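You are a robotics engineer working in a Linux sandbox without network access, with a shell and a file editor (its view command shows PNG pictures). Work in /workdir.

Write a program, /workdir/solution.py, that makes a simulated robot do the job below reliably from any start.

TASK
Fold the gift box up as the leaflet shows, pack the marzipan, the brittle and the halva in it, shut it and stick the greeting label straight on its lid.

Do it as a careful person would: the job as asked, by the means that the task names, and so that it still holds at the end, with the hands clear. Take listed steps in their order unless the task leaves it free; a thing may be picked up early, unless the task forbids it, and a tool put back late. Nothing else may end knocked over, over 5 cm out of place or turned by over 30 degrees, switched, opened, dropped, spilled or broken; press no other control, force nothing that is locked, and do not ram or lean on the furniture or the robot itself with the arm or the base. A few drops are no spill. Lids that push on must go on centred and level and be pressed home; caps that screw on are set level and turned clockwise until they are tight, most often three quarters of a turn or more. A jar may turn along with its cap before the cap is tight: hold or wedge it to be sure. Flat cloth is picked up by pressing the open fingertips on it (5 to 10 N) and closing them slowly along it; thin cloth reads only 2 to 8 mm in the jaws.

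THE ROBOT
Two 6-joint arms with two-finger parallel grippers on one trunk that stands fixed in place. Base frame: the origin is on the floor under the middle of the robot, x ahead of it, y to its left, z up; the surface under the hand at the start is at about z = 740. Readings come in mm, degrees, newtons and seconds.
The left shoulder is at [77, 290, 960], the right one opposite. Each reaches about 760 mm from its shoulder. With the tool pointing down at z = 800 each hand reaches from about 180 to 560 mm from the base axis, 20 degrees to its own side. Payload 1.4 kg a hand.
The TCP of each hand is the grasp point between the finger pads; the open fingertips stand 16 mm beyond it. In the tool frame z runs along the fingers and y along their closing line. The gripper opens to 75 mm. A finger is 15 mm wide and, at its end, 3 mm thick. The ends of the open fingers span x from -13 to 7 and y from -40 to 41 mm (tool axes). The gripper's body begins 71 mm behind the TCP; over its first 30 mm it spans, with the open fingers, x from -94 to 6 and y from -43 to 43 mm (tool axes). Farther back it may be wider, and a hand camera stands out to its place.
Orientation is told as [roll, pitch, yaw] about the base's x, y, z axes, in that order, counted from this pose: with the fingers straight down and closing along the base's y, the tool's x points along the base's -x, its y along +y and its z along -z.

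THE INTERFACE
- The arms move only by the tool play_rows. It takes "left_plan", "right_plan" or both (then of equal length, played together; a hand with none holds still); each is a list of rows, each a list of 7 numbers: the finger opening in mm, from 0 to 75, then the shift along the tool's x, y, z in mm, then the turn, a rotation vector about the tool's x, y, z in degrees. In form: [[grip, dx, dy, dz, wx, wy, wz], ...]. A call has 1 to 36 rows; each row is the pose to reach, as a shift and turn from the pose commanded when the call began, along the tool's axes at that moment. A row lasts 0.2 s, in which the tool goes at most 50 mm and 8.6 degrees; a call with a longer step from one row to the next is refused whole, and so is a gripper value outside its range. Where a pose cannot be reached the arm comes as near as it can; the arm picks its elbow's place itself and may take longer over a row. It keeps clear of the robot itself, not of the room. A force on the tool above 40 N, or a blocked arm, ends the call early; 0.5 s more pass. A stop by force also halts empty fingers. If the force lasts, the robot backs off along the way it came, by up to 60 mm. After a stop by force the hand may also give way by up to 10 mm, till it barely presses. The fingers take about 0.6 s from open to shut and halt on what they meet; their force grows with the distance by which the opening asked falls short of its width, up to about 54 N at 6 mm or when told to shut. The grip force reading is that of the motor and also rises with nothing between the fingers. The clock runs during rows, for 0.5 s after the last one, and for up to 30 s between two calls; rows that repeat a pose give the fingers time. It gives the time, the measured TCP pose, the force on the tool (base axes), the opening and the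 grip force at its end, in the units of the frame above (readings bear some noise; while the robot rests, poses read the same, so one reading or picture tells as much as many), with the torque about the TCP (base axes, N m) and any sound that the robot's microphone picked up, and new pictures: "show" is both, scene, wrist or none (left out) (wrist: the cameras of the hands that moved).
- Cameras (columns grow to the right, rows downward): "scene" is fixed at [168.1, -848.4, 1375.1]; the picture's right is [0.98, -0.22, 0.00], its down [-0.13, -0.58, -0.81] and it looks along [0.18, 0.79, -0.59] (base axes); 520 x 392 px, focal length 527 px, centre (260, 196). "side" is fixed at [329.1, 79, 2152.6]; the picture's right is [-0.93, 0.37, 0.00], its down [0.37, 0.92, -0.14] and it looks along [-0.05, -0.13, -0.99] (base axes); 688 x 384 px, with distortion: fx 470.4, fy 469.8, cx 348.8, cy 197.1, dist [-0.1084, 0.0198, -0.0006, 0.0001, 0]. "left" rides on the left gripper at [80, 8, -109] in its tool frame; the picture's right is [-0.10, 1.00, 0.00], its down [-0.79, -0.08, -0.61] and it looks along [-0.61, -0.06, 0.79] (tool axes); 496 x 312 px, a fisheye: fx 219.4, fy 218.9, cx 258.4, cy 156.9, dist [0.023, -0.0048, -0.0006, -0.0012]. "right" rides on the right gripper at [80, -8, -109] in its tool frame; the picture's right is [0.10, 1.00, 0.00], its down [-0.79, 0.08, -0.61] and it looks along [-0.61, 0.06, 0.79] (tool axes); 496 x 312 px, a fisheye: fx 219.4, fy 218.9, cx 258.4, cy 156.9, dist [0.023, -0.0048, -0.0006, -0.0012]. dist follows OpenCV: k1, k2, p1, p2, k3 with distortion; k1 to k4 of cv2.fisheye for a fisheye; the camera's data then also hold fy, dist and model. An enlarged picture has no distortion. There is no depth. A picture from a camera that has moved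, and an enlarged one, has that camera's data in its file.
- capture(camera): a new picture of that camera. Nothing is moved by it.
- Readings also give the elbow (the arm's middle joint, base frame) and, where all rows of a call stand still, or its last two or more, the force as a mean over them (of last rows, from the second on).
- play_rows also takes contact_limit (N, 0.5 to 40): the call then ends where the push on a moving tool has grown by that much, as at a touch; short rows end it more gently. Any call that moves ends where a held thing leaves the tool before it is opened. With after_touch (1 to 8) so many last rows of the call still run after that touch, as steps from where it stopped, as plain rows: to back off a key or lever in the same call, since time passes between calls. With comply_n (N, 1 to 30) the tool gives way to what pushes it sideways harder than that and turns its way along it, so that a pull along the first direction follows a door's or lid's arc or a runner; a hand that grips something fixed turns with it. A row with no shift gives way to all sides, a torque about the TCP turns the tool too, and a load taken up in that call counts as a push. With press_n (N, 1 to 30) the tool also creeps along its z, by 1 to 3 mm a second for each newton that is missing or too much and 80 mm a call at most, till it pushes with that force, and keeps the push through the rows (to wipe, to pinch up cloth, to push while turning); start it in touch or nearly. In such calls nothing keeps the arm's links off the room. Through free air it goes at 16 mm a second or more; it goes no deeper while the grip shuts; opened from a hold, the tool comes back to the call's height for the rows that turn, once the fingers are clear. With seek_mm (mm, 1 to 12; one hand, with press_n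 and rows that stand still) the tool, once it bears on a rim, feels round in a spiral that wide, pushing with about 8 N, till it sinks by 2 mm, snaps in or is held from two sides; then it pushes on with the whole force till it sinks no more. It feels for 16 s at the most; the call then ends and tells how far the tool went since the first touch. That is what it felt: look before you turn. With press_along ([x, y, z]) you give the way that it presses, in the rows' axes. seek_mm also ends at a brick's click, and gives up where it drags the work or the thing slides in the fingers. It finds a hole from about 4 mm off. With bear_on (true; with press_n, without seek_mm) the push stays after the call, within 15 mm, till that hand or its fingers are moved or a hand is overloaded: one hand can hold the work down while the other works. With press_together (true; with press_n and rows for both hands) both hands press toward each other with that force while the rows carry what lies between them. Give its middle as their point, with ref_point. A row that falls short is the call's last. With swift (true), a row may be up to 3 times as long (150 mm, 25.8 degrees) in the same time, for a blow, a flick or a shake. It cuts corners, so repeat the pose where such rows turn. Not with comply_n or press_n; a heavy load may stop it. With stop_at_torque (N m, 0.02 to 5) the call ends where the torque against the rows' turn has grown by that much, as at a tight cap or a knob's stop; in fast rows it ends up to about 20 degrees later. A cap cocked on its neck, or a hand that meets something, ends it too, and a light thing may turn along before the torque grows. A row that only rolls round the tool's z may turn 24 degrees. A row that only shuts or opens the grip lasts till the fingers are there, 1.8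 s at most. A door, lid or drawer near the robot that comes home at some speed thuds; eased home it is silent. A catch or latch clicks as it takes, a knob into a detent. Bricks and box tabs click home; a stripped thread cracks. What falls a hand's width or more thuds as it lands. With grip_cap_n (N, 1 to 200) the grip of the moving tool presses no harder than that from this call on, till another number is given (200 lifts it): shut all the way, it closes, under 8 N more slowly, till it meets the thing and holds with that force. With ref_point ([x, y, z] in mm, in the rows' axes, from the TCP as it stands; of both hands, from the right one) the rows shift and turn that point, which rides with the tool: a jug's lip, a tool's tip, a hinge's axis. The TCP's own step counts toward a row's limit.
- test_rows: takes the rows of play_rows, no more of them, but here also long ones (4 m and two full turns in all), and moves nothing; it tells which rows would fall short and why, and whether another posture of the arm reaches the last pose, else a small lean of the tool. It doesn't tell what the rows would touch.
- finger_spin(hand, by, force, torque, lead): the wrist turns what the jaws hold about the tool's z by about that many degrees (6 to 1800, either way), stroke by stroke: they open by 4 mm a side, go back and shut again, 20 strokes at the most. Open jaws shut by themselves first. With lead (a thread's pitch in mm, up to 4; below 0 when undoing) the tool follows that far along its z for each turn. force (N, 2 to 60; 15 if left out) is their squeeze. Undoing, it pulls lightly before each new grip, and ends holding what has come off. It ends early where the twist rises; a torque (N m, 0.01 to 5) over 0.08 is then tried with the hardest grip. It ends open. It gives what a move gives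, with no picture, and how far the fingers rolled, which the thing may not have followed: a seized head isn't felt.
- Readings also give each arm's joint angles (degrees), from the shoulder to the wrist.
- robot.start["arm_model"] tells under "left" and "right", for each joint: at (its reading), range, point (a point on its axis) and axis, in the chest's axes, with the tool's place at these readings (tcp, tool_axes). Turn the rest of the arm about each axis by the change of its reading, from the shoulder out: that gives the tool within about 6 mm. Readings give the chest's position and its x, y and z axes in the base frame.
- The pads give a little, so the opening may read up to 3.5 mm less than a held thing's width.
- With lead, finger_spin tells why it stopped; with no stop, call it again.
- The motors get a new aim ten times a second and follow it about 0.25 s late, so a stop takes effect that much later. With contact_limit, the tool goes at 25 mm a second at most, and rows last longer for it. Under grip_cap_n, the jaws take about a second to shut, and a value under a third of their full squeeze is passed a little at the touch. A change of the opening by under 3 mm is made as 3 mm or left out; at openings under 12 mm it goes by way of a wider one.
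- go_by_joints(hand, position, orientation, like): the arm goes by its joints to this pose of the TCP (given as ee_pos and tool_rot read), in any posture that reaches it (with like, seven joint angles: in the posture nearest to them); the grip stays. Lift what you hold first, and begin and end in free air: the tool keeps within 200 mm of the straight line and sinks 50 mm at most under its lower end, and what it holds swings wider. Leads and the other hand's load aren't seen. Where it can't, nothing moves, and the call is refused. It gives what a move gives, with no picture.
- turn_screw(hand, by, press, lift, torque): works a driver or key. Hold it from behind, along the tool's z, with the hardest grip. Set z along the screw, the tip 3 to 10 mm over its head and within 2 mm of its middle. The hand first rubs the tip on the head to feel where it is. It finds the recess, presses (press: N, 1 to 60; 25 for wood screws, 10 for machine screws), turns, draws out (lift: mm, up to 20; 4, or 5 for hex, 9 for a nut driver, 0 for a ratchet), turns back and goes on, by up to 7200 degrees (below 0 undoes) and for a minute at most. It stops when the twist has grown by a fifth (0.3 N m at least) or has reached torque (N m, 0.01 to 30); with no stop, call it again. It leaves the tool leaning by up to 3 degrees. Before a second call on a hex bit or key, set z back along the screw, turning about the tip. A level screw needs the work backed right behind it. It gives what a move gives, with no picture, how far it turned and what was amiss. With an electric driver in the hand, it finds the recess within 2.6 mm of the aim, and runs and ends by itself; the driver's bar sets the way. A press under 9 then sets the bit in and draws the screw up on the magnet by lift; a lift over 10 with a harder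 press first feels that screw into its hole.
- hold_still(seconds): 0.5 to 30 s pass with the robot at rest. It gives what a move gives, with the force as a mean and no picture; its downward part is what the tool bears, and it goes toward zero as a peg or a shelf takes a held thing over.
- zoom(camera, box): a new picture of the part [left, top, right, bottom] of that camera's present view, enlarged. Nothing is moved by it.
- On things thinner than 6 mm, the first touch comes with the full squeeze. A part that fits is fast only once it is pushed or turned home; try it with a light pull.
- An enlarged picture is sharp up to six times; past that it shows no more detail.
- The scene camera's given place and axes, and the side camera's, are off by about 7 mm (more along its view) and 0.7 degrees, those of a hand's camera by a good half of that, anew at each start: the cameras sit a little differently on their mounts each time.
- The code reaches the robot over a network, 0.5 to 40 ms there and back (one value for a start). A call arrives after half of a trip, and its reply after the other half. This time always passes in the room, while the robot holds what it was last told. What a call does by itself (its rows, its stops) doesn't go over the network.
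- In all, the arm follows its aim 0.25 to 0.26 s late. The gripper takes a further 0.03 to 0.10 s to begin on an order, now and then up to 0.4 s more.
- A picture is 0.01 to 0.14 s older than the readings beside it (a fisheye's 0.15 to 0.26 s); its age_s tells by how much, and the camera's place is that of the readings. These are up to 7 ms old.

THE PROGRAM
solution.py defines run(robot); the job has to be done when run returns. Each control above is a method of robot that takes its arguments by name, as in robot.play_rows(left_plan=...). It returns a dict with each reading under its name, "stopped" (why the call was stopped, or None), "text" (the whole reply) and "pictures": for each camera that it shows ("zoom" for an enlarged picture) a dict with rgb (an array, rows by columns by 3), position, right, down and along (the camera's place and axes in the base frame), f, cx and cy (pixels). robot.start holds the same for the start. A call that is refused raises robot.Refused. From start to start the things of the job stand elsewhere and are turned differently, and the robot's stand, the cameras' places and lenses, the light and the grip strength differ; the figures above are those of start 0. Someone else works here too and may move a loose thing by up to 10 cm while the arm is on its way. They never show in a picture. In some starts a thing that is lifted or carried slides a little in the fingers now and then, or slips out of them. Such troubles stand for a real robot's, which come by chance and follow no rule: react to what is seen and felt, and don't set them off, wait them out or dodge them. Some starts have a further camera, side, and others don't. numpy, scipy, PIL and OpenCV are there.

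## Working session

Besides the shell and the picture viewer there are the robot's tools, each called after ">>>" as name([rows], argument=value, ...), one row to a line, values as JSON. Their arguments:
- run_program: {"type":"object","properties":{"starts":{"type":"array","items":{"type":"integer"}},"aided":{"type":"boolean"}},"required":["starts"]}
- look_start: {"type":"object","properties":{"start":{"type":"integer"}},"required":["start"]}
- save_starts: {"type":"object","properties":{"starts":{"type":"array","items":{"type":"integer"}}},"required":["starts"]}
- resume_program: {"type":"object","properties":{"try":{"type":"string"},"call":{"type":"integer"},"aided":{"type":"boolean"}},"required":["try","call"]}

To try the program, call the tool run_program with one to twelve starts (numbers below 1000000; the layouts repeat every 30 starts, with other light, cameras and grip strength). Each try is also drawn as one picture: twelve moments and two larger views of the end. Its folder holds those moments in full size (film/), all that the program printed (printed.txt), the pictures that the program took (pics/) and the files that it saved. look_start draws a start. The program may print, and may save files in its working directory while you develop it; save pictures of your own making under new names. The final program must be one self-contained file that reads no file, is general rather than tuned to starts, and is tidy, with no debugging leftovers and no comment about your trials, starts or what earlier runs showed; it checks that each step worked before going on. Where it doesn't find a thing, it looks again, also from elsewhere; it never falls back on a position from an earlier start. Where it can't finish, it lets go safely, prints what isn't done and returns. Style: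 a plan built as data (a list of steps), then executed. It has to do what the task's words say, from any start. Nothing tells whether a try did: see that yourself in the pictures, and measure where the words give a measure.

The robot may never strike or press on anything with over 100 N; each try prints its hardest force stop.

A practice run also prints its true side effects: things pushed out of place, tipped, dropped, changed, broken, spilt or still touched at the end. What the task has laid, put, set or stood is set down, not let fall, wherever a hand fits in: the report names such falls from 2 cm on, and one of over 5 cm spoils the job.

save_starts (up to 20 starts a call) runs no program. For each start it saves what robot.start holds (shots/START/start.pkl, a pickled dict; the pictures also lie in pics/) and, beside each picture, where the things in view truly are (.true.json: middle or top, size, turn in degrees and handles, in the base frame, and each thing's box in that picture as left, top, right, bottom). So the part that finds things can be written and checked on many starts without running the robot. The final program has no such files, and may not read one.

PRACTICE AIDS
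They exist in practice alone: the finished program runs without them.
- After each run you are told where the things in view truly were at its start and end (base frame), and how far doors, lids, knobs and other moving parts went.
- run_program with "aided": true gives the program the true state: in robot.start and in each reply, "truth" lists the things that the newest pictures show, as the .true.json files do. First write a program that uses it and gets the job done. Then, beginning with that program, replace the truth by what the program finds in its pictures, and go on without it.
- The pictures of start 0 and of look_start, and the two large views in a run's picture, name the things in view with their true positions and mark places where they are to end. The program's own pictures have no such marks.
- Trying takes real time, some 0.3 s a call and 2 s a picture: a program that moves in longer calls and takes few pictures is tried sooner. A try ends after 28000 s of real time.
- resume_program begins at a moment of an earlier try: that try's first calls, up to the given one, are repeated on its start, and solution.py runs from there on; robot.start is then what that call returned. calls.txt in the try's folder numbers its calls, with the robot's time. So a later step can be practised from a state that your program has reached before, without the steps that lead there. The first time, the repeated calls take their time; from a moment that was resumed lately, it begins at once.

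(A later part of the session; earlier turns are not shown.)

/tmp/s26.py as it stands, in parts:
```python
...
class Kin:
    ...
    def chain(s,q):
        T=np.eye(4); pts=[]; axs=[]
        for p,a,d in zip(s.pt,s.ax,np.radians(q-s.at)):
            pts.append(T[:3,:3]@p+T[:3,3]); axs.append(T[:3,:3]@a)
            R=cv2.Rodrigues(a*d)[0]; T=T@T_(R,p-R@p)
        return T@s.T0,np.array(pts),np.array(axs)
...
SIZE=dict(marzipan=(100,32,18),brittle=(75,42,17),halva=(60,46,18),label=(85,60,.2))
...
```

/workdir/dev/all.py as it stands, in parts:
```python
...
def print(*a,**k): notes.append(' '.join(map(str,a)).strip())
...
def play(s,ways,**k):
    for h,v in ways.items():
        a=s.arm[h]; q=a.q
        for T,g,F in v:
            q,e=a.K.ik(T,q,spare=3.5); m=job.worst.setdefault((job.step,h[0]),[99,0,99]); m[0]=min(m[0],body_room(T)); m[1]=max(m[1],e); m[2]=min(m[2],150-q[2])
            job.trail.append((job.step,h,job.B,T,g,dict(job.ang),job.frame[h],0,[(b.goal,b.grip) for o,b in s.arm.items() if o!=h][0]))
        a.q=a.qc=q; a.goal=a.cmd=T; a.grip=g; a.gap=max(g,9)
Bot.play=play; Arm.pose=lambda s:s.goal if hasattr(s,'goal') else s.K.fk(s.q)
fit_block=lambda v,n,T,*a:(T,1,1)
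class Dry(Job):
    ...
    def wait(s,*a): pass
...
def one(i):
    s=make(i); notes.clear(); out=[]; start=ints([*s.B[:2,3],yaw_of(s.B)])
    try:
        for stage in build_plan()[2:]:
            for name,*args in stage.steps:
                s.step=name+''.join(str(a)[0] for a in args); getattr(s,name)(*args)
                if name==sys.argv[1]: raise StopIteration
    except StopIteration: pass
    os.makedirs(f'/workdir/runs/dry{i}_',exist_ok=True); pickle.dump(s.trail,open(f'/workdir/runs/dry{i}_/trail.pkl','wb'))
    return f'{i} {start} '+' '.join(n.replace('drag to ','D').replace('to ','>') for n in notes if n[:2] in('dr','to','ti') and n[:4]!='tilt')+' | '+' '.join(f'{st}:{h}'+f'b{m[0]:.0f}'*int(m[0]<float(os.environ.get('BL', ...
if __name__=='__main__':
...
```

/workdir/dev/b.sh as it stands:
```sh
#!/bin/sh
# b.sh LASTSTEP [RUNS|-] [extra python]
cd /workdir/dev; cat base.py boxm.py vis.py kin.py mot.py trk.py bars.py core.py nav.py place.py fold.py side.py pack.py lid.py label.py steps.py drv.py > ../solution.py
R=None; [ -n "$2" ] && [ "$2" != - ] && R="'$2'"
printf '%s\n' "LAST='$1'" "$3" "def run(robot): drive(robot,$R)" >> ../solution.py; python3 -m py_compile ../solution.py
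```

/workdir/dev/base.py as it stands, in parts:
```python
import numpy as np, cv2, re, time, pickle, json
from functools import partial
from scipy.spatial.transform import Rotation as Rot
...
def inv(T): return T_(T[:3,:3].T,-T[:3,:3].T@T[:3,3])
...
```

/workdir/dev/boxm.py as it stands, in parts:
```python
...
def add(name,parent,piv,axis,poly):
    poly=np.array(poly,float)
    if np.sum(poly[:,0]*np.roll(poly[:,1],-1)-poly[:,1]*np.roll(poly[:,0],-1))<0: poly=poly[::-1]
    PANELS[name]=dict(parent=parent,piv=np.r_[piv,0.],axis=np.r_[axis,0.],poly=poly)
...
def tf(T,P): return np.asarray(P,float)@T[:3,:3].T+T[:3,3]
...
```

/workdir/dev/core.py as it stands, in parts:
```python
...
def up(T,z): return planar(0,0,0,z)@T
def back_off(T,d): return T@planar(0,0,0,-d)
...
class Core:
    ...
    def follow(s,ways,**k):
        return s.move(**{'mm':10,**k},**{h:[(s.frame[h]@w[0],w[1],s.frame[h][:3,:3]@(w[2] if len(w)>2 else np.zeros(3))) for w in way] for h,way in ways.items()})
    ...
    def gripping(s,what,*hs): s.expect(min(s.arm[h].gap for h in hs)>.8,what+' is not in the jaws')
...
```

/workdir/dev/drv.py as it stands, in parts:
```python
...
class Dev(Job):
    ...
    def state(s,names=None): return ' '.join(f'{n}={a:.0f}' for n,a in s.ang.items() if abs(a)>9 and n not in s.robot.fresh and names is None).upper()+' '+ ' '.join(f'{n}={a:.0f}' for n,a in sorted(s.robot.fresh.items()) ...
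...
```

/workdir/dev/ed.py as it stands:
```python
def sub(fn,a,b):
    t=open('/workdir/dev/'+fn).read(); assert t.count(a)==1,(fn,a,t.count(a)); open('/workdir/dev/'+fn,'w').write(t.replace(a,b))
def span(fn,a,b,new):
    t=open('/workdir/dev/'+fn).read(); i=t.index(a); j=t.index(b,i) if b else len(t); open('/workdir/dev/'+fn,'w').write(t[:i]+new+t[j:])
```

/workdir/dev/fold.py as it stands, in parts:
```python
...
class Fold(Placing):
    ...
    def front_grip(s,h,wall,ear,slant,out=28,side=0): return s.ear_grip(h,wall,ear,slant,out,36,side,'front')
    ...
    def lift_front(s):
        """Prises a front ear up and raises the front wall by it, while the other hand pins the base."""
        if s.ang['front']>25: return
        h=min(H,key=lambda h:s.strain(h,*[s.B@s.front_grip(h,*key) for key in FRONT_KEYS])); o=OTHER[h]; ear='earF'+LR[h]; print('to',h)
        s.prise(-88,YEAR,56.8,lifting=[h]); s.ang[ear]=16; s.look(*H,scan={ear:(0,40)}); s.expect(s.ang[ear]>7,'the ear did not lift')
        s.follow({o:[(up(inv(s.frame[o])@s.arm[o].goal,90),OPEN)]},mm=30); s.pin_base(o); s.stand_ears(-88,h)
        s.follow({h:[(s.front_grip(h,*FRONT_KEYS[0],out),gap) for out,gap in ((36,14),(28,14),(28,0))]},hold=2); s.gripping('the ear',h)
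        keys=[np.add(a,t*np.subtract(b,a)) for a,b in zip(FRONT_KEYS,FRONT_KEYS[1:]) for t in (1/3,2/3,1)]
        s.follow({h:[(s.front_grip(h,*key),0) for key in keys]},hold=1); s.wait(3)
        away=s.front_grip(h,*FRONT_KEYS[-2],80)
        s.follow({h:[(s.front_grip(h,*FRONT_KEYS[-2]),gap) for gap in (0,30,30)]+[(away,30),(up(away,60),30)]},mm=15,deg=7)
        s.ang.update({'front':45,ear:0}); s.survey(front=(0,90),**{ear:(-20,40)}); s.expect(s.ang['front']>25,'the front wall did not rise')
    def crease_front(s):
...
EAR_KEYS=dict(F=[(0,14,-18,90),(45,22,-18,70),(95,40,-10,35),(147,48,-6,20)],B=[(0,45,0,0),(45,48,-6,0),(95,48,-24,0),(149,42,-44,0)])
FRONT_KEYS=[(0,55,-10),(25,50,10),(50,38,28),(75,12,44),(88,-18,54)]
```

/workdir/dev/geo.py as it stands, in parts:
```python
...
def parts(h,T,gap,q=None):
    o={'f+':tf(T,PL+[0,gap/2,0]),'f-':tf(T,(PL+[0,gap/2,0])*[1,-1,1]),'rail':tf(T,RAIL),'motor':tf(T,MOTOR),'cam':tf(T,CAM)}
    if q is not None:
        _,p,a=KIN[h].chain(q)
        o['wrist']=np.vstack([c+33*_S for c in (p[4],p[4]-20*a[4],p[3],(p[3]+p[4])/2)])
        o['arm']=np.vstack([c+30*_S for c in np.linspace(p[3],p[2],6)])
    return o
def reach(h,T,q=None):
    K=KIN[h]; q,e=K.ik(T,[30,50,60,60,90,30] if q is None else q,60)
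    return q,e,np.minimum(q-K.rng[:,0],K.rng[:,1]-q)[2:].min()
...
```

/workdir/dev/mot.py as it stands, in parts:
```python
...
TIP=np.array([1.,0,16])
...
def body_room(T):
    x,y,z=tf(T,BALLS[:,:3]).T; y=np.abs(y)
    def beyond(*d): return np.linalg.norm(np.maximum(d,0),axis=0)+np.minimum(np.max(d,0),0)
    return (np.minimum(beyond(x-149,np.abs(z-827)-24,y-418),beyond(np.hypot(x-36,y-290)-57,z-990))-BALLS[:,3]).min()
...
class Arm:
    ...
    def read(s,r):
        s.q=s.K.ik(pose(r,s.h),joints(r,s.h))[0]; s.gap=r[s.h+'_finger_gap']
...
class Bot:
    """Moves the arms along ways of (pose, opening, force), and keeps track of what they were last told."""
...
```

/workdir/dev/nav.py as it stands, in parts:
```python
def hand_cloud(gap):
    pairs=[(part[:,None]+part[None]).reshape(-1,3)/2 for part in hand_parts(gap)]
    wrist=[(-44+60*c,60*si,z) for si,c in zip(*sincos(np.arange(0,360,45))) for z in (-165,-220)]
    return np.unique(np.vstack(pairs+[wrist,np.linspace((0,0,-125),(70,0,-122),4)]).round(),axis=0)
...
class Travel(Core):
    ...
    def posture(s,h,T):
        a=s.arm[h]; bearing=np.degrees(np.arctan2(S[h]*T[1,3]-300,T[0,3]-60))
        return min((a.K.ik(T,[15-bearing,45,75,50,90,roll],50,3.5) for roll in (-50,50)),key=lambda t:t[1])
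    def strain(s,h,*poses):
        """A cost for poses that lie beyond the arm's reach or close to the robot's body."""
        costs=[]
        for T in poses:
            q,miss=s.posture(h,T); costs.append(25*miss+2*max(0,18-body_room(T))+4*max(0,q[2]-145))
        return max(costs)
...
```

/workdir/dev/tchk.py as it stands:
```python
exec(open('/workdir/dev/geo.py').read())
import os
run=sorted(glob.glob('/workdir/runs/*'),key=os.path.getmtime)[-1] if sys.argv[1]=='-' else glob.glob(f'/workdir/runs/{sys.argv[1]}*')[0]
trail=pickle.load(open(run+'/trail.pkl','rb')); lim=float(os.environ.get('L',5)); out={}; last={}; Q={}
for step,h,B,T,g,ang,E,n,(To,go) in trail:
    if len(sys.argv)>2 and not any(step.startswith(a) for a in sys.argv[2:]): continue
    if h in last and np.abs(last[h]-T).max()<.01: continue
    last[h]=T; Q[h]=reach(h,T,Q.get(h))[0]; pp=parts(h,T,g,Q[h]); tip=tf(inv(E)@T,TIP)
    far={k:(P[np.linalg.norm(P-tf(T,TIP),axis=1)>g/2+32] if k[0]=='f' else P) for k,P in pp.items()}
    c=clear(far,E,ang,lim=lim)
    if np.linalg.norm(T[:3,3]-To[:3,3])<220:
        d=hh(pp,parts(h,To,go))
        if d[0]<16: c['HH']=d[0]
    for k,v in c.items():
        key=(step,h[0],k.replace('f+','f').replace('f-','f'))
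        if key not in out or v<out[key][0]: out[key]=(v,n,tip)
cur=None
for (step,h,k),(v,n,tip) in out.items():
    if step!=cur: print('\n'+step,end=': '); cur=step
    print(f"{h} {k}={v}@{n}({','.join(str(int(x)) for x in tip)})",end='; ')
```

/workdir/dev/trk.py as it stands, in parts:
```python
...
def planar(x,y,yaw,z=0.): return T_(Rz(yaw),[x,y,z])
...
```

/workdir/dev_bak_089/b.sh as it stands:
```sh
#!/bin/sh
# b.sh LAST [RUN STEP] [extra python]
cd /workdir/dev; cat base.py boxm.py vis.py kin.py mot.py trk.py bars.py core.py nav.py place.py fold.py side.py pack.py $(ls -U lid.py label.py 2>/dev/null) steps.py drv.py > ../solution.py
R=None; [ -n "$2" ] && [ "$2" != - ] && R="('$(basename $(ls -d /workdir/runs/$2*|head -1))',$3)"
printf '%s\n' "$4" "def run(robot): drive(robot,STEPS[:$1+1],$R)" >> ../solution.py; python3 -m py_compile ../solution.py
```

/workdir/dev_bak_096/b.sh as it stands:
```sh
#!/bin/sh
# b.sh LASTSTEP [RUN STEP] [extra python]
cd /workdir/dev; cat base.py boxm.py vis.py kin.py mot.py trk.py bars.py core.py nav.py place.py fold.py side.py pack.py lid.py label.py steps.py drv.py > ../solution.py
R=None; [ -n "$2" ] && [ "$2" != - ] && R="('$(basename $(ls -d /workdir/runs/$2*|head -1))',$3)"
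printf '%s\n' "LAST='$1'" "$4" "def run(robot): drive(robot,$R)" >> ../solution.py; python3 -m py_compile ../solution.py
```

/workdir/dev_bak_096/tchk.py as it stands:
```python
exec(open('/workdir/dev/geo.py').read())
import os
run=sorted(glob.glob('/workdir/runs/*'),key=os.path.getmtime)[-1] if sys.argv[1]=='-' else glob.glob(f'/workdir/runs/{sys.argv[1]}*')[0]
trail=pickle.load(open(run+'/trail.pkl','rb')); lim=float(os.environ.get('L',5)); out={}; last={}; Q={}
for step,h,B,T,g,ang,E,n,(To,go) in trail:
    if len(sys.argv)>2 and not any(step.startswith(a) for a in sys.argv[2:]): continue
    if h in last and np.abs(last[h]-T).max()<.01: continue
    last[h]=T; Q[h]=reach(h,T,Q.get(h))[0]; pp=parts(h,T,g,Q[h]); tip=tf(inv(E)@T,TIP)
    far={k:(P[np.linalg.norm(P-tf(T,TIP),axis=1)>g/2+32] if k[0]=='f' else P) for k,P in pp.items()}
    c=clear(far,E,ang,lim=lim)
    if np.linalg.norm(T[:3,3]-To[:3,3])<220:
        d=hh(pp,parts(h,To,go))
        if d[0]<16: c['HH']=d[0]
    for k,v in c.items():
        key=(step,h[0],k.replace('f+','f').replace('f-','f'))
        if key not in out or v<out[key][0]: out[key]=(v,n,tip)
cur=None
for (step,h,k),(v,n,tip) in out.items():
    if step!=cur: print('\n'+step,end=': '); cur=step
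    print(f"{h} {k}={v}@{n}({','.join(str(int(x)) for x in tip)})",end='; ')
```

```bash
cd /workdir; cat > /tmp/e.py <<'EOF'
exec(open('/workdir/dev/ed.py').read())
span('fold.py','FRONT_KEYS=[',None,"FRONT_KEYS=[(0,55,-10),(25,52,15),(50,52,45),(76,45,72),(85,15,82),(85,-15,85)]\n")
span('fold.py',"        s.follow({h:[(s.front_grip(h,*FRONT_KEYS[0],out),gap)","        s.ang.update({'front':45","""        s.follow({h:[(s.front_grip(h,*FRONT_KEYS[0],out),gap) for out,gap in ((36,14),(28,14),(28,0))]},hold=2,kw=dict(grip_cap_n=15)); s.gripping('the ear',h)
        keys=[np.add(a,t*np.subtract(b,a)) for a,b in zip(FRONT_KEYS,FRONT_KEYS[1:]) for t in (1/3,2/3,1)]
        s.follow({h:[(s.front_grip(h,*key),0) for key in keys]},hold=1,deg=7); s.wait(2); T=s.front_grip(h,68,0,80)
        s.follow({h:[(T,0),(T,30),(T,30),(back_off(T,80),30)]},mm=15,deg=7,kw=dict(grip_cap_n=200))
""")
sub('all.py',"            job.trail.append(","""            if job.step[:4] not in('take','pick','star'):
                P=np.vstack([tf(T,CLOUD),np.linspace(*a.K.chain(q)[1][2:4],6)-[0,0,35]])
                for j,boxes in ((3,[(job.label@planar(40,0,0),120,118),(job.label,85,60)]),(4,[(up(t,SIZE[n][2]),*SIZE[n][:2]) for n,t in job.sweets.items() if n not in job.packed])):
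                    for t,l,w in boxes: Q=tf(inv(t),P); m[j]=min(m[j],np.linalg.norm(np.maximum(np.c_[np.abs(Q[:,:2])-[l/2,w/2],Q[:,2]],0),axis=1).min())
            job.trail.append(""")
sub('all.py',"[99,0,99]","[99,0,99,99,99]")
sub('all.py',"Bot.play=play;","CLOUD=np.vstack([hand_cloud(75),hand_cloud(0)]); Bot.play=play;")
sub('all.py',"+f'q{150-m[2]:.0f}'*int(m[2]<0) for (st,h),m in s.worst.items() if m[2]<0 or","+f'q{150-m[2]:.0f}'*int(m[2]<-5)+f'F{m[3]:.0f}'*int(m[3]<15)+f'S{m[4]:.0f}'*int(m[4]<15) for (st,h),m in s.worst.items() if m[2]<-5 or min(m[3:])<15 or")
EOF
python3 /tmp/e.py; time OMP_NUM_THREADS=1 BL=4 EL=4 python3 dev/all.py end;  for i in 1 4 6; do L=6 python3 dev/tchk.py dry${i}_ lift_front crease_front; echo; done
```

```text
0 288,-128,-7 D288,-98,3 >390,-90,5 >right >right >402,-90,20 >372,-110,0 >372,-20,5 | crease_back:rF0 lift_front:rq156 crease_earrB:rF0 lift_sider:rF9 fold_tuckr:rq157 take_label:rq158 stick_label:rq162
1 379,-35,-3 >390,0,0 >right >right >372,-20,5 | lift_front:re4q156 fold_tuckr:rq157 stick_label:rq162
2 274,2,-28 >390,-60,0 >left >right >392,-30,20 >372,-20,5 | raise_back:rb-1q155 lift_front:rq160 crease_earrB:rF0 roll_sidel:lq165 fold_tuckr:rq157 stick_label:rb1q172
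3 235,-115,-3 D225,-95,7 >390,-70,0 >left >right >412,-70,20 >372,-90,0 >372,-20,5 | lift_front:rq160 crease_earrB:rF0 lift_sider:rF14 fold_tuckr:rq157 take_label:rq171 stick_label:rq163
4 397,-82,-30 D297,-132,-5 >390,-110,15 >right >right >392,-140,-10 >412,-140,10 >372,-40,5 | raise_back:rF13 crease_back:rF0 crease_front:rq156 crease_earrB:rF0 lift_sidel:lS9 fold_tuckr:rq160 stick_label:rq166
5 242,-21,-2 >410,0,0 >right >right >392,40,-20 >372,-40,0 >372,-20,5 | crease_back:rF0 lift_front:re4 crease_earrB:rF0 roll_sider:rq164 pickm:lb-13 fold_tuckr:rq157 stick_label:rb1q172
6 304,100,32 D284,80,27 >390,50,0 >right >left >372,80,0 >372,-20,5 | crease_back:rF3 lift_front:lq160 crease_earrB:rF1 fold_tuckr:rq157 take_label:rq168 stick_label:rq162
7 317,-31,-7 >390,-20,0 >left >right >372,10,0 >372,-20,5 | lift_front:rq158 crease_earrB:rF8 fold_tuckr:rq157 stick_label:rq162
8 258,-9,4 >390,-100,0 >left >right >392,-80,20 >372,-100,0 >372,-20,5 | lift_front:rq160 crease_earrF:rq156 crease_earrB:rF3 fold_tuckr:rq157 stick_label:rb1q172
9 295,-152,23 D275,-112,28 >410,-90,10 >right >right >372,-130,-20 >412,-90,-20 >372,-20,5 | raise_back:lb-0 crease_back:rF0 lift_front:rF2 crease_earrF:rF9 crease_earrB:rF0 lift_sider:rb-1F5 roll_sider:rb-9q167 lock_sider:rb-5 fold_tuckr:rq157 stick_label:rq162
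10 279,-105,3 >390,-130,10 >right >right >402,-80,-20 >372,-20,5 | crease_back:rF0 crease_front:rq157 crease_earrB:rF0 roll_sider:rq164 fold_tuckr:rq157 stick_label:rb1q172
11 276,-7,21 >390,30,0 >right >left >392,40,15 >372,0,0 >372,-20,5 | crease_back:rF2 lift_front:lq158 crease_earrB:rF0 lift_sider:rF12 fold_tuckr:rq157 stick_label:rq162
12 462,-98,-29 D392,-58,1 >392,-58,1 >left >right >372,-20,5 | lift_front:rq159 fold_tuckr:rq157 stick_label:rq162
13 299,-137,28 >410,-140,-5 >left >right >392,-90,-20 >372,-70,5 | lift_front:rq159 crease_earrF:rq155 crease_earrB:rF0 roll_sider:rq166 fold_tuckr:rq166 take_label:rq162 stick_label:rq171
14 282,16,6 >390,-80,0 >left >right >382,-50,15 >372,-20,5 | lift_front:rq160 crease_earrB:rF0 lift_sider:rF9 roll_sidel:lq161 fold_tuckr:rq157 stick_label:rb1q172
15 315,-141,4 D305,-111,4 >390,-110,5 >right >right >382,-100,-20 >372,-140,0 >372,-20,5 | crease_back:rF0 lift_front:rq156 crease_earrB:rF0 roll_sider:rb-2q168 fold_tuckr:rq157 take_label:rq160 stick_label:rq162
16 360,-109,-8 D360,-89,-3 >390,-80,0 >left >right >372,-80,-10 >372,-90,0 >372,-20,5 | lift_front:rq160 crease_earrB:rF6 roll_sider:rq160 fold_tuckr:rq157 stick_label:rq162
17 317,89,-8 >390,20,10 >right >right >382,-30,-15 >372,0,0 >372,-20,5 | prise_back_ears:lS15 crease_back:rF7 crease_earrB:rF0 crease_earlB:lS14 roll_sider:rq164 fold_tuckr:rq157 stick_label:rq162
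18 345,-86,18 >390,-20,0 >left >right >372,-20,5 | lift_front:rq158 fold_tuckr:rq157 take_label:rq162 stick_label:rq162
19 258,31,4 >390,-20,0 >left >right >372,0,20 >372,-50,0 >372,-20,5 | lift_front:rq158 crease_earrB:rF0 lift_sider:rF14 lock_sider:lb-14q159 fold_tuckr:rq157 stick_label:rq162
20 268,-120,2 >390,-140,0 >right >right >382,-140,-20 >372,-140,5 >372,-30,5 | crease_back:rF3 lift_front:rq159 crease_front:rq156 crease_earrF:rq158 crease_earrB:rF0 roll_sider:rb-2q164 fold_tuckr:rq159 stick_label:rb1q172
21 409,16,4 >390,0,0 >right >right >372,-20,5 | lift_front:re4q156 crease_earrB:rF11 fold_tuckr:rq157 stick_label:rq162
22 341,-159,19 >390,-110,0 >left >right >372,-20,5 | lift_front:rq160 crease_earrF:rq156 fold_tuckr:rq157 stick_label:rq162
23 450,-157,-11 D390,-107,9 >390,-107,9 >right >right >375,-20,5 | fold_tuckr:rq156
24 348,-42,-16 D328,-62,-11 >390,-70,5 >right >right >392,-60,-15 >372,-20,5 | crease_back:rF8 lift_front:rq156 crease_earrB:rF6 roll_sider:rq162 fold_tuckr:rq157
25 353,-28,-8 D343,-8,-8 >390,20,0 >right >left >372,20,0 >372,-20,5 | lift_front:lq158 crease_earrB:rF15 fold_tuckr:rq157 take_label:rq162 stick_label:rb-3q155
26 288,24,-26 >390,0,0 >right >right >372,20,0 >372,0,0 >372,-20,5 | lift_front:re4q156 crease_earrB:rF13 fold_tuckr:rq157 take_label:rq166 stick_label:rq162
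27 310,-24,10 >390,-50,5 >right >right >382,-20,10 >372,-20,5 | crease_back:rF6 lift_front:rq156 crease_earrB:rF3 roll_sidel:lq158 fold_tuckr:rq157 take_label:rq158
28 329,10,4 D319,30,9 >390,50,15 >right >right >382,90,15 >372,0,0 >372,-20,5 | raise_back:lq156 crease_back:rF0 crease_back:lq159 crease_earrB:rF0 crease_earlB:lq156 fold_tuckr:rq157 take_label:rq164 stick_label:rq157
29 428,-21,17 D398,-21,7 >398,-21,7 >right >right >372,-20,5 | fold_tuckr:rq157 stick_label:rq162

lift_front: l rail/earBL=5@0(21,44,1); 

lift_front: l rail/earBL=5@0(21,45,1); 

lift_front: r wrist/tuck=1@0(21,-45,1); r rail/earBR=5@0(21,-45,1); r wrist/lid=2@0(21,-45,1); 
real	4m21.528s
user	8m25.481s
sys	0m3.059s
```

```bash
cd /workdir; python3 - <<'EOF'
import pickle,glob,re
for d in sorted(glob.glob('/workdir/runs/11[0-4]_*')+glob.glob('/workdir/runs/10[0-9]_*')):
    last=None; out=[]
    for f in sorted(glob.glob(d+'/state*.pkl'),key=lambda f:int(re.findall(r'state(\d+)',f)[0])):
        s=pickle.load(open(f,'rb')); t=s['things'].get('greeting label')
        if not t: continue
        now=(*t['centre'][:2],t['yaw'])
        if last and max(abs(a-b) for a,b in zip(now,last))>1.5: out.append(f"{s['step']}:{[round(a-b) for a,b in zip(now,last)]}")
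        last=now
    if out: print(d[-12:],out[:5])
EOF
cat dev/label.py | head -30; sed -n 1,200p dev/geo.py | grep -n "def parts" -A16
```

```text
s/100_start0 ['42take_label:[-49, 23, 0]', '43stick_label:[47, 358, 35]', '44smooth_label:[-14, 0, 2]']
s/101_start7 ['43smooth_label:[-15, 0, 2]']
s/112_start3 ['47take_label:[-55, 16, 1]']
s/114_start4 ['6crease_back:[1, 2, -1]']
LID_TOP=64.6; LID_MIDDLE=1.8; PINCHED=11; DROOP=5
class Label(Lid):
    def label_grip(s):
        """How the right hand can both take the label and lay it: the tool's pose at the pinched spot, with the label straight ahead."""
        def cost(G):
            take=s.label@planar(PINCHED-42.5,0,0)@T_(Ry(45),[0,0,0])@G; lay=s.B@T_(Ry(34),[-30,0,70])@G
            return sum(s.posture('right',T)[1] for T in (take,back_off(take,50),lay,up(lay,60)))
        options=[(side,lean,at([0,0,0],Ry(-90)@hand('right',lean,0,side))) for side in (90,-90) for lean in range(-20,41,10)]
        return min(options,key=lambda o:10*cost(o[2])+abs(o[1])*.1+(o[0]<0))[2]
    def spot_label(s):
        """Looks for the label with the right hand's camera. Returns how far it is from where it was last seen."""
        v=s.view('right'); old=s.label; T,share,shown=fit_block(v,'label',old,(12,12,5,.01,.01,10))
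        if share*shown<.6:
            T,share=find_label(v)
            if share<.5: return np.inf
        print('   label',f'{share:.2f} {shown:.2f}',ints(T[:3,3]-old[:3,3]))
        s.label=T; return np.linalg.norm(T[:2,3]-old[:2,3])+abs(yaw_of(inv(old)@T))
    def take_label(s):
        """Pinches the end of the label that stands over the feeder's edge, and peels it off."""
        h='right'; gap=36; s.let_go('left'); s.park('left')
        def pinch(x=0,z=0): return s.label@T_(Ry(45),[PINCHED-41+x,0,z])@s.pinch
        for _ in range(4):
            s.pinch=s.label_grip(); s.travel(h,back_off(pinch(0,15),70),gap); off=s.spot_label()
            if off==np.inf: s.label=s.hunt('label')['label']
            if off>40: continue
            s.move(mm=15,hold=2,**{h:back_off(pinch(),35)})
            if s.spot_label()<10: break
        else: raise Trouble('the label is not to be made out')
        s.move(mm=10,hold=2,**{h:s.trimmed(h,pinch())}); s.shut(h,25); s.wait(1)
        s.move(mm=8,hold=2,**{h:[pinch(-6,8),pinch(-25,25),pinch(-45,75)]})
16:def parts(h,T,gap,q=None):
17-    o={'f+':tf(T,PL+[0,gap/2,0]),'f-':tf(T,(PL+[0,gap/2,0])*[1,-1,1]),'rail':tf(T,RAIL),'motor':tf(T,MOTOR),'cam':tf(T,CAM)}
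18-    if q is not None:
19-        _,p,a=KIN[h].chain(q)
20-        o['wrist']=np.vstack([c+33*_S for c in (p[4],p[4]-20*a[4],p[3],(p[3]+p[4])/2)])
21-        o['arm']=np.vstack([c+30*_S for c in np.linspace(p[3],p[2],6)])
22-    return o
23-def reach(h,T,q=None):
24-    K=KIN[h]; q,e=K.ik(T,[30,50,60,60,90,30] if q is None else q,60)
25-    return q,e,np.minimum(q-K.rng[:,0],K.rng[:,1]-q)[2:].min()
26-def pdist(P,poly):
27-    a=poly; d=np.roll(poly,-1,0)-a; r=P[:,None,:2]-a
28-    t=np.clip((r*d).sum(2)/(d*d).sum(1),0,1); e=np.linalg.norm(r-t[...,None]*d,axis=2).min(1)
29-    ins=((d[:,0]*r[...,1]-d[:,1]*r[...,0])>=-1e-6).all(1)
30-    return np.hypot(np.where(ins,0,e),P[:,2])-1.5
31-def clear(pp,B,ang,skip=(),lim=12):
32-    F=frames(ang); o={}
```

```bash
cd /workdir; cat > dev/fchk.py <<'EOF'
"""feeder clearance of the right hand in dry trails: python3 dev/fchk.py 0,4 [steps]"""
exec(open('/workdir/dev/geo.py').read())
import json
for i in sys.argv[1].split(','):
    L=[t for f in glob.glob(f'/workdir/shots/{i}/pics/*.true.json') for t in json.load(open(f))['things'] if t['name']=='greeting label'][0]
    label=planar(*L['centre'][:2],L['yaw']+90,815); out={}; q=None
    for step,h,B,T,g,ang,E,n,_ in pickle.load(open(f'/workdir/runs/dry{i}_/trail.pkl','rb')):
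        if h!='right' or step[:4] in('take','star') or T[1,3]>label[1,3]+330 or T[2,3]>900: continue
        if len(sys.argv)>2 and not step.startswith(tuple(sys.argv[2:])): continue
        q=reach(h,T,q)[0]
        for k,P in parts(h,T,g,q).items():
            for t,l,w in ((label@planar(40,0,0),120,118),(label,85,60)):
                Q=tf(inv(t),P); d=np.c_[np.abs(Q[:,:2])-[l/2,w/2],Q[:,2]]; v=(np.linalg.norm(np.maximum(d,0),axis=1)+np.minimum(d.max(1),0)).min()
                if v<out.get(step,(14,))[0]: out[step]=(v,k,tf(inv(B)@T,TIP).round().astype(int).tolist(),(inv(B)@T)[:3,2].round(2).tolist())
    print(i,np.round(tf(inv(B),label[:3,3])),*[f'\n   {s} {v[0]:.0f} {v[1]} {v[2]} {v[3]}' for s,v in out.items()])
EOF
OMP_NUM_THREADS=1 python3 dev/fchk.py 0,2,4,9,13,15,28
```

```text
0 [   3. -390.   74.] 
   crease_back -1 f- [47, -155, 56] [-0.06, 0.47, -0.88]
2 [ -74. -368.   74.]
4 [ 108. -359.   74.] 
   crease_back -8 rail [58, -126, 34] [-0.06, 0.47, -0.88] 
   crease_earrB 3 rail [82, -164, 49] [0.06, 0.71, -0.71]
9 [  28. -358.   74.] 
   crease_back -21 rail [42, -126, 34] [0.44, 0.47, -0.76] 
   lift_front 5 rail [-85, -112, 34] [-0.09, 0.59, -0.8] 
   crease_earrB -1 rail [29, -129, 38] [0.41, 0.68, -0.61] 
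   lift_sider 8 f+ [-8, -220, 2] [-0.0, 0.24, -0.97]
13 [  -8. -407.   74.]
15 [  15. -400.   74.] 
   crease_back -5 rail [36, -126, 31] [0.57, 0.47, -0.68] 
   crease_earrB 9 rail [29, -129, 38] [0.41, 0.68, -0.61]
28 [  52. -285.   74.] 
   crease_back 6 rail [48, -145, 49] [-0.06, 0.47, -0.88]
```

```bash
cd /workdir; cat > /tmp/e.py <<'EOF'
exec(open('/workdir/dev/ed.py').read())
sub('nav.py','''        """A cost for poses that lie beyond the arm's reach or close to the robot's body."""
        costs=[]
        for T in poses:
            q,miss=s.posture(h,T); costs.append(25*miss+2*max(0,18-body_room(T))+4*max(0,q[2]-145))''',
'''        """A cost for poses that lie beyond the arm's reach, or close to the robot's body or the label feeder."""
        costs=[]
        for T in poses:
            q,miss=s.posture(h,T); P=tf(inv(s.label@planar(40,0,0))@T,hand_cloud(0)); feeder=np.c_[np.abs(P[:,:2])-60,P[:,2]].max(1).min()
            costs.append(25*miss+2*max(0,18-body_room(T))+4*max(0,q[2]-145)+5*max(0,10-feeder))''')
sub('nav.py','def hand_cloud(gap):','@lru_cache\ndef hand_cloud(gap):')
EOF
python3 /tmp/e.py; head -12 dev/base.py | grep import; sed -i 's/from functools import partial/from functools import lru_cache, partial/' dev/base.py; grep -n "functools" dev/*.py; time OMP_NUM_THREADS=1 BL=4 EL=2 python3 dev/all.py crease_front "[0,4,5,9,10,15,20,28,6,11]" | sed 's/crease_back:rF[0-9]* //'; OMP_NUM_THREADS=1 python3 dev/fchk.py 0,4,9,15,28
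```

```text
import numpy as np, cv2, re, time, pickle, json
from functools import partial
from scipy.spatial.transform import Rotation as Rot
dev/base.py:2:from functools import lru_cache, partial
0 288,-128,-7 D288,-98,3 >390,-90,5 >left >right | lift_front:rq156
4 397,-82,-30 D297,-132,-5 >390,-110,15 >right >right | raise_back:rF13 crease_front:rq156
5 242,-21,-2 >410,0,0 >right >right | lift_front:re4
9 295,-152,23 D275,-112,28 >410,-90,10 >left >right | raise_back:lb-0 crease_back:le2S6 lift_front:rF2
10 279,-105,3 >390,-130,10 >right >right | crease_front:rq157
15 315,-141,4 D305,-111,4 >390,-110,5 >left >right | lift_front:rq156
20 268,-120,2 >390,-140,0 >right >right | lift_front:rq159 crease_front:rq156
28 329,10,4 D319,30,9 >390,50,15 >right >right | raise_back:lq156 crease_back:lq159
6 304,100,32 D284,80,27 >390,50,0 >right >left | lift_front:lq160
11 276,-7,21 >390,30,0 >right >left | lift_front:le3q158
0 [  -9. -318.   74.]
4 [  45. -300.   74.] 
   crease_back -8 rail [58, -126, 34] [-0.06, 0.47, -0.88]
9 [ -29. -283.   74.] 
   lift_front 5 rail [-85, -112, 34] [-0.09, 0.59, -0.8]
15 [   5. -309.   74.]
28 [ -33. -352.   74.] 
   crease_back 6 rail [48, -145, 49] [-0.06, 0.47, -0.88]
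real	0m14.778s
user	0m27.627s
sys	0m0.315s
```

```bash
cd /workdir; dev/b.sh crease_front - 'MAXT=1; WATCH=("front","earFL","earFR","back","earBL","earBR")'
```

```text
(no output)
```

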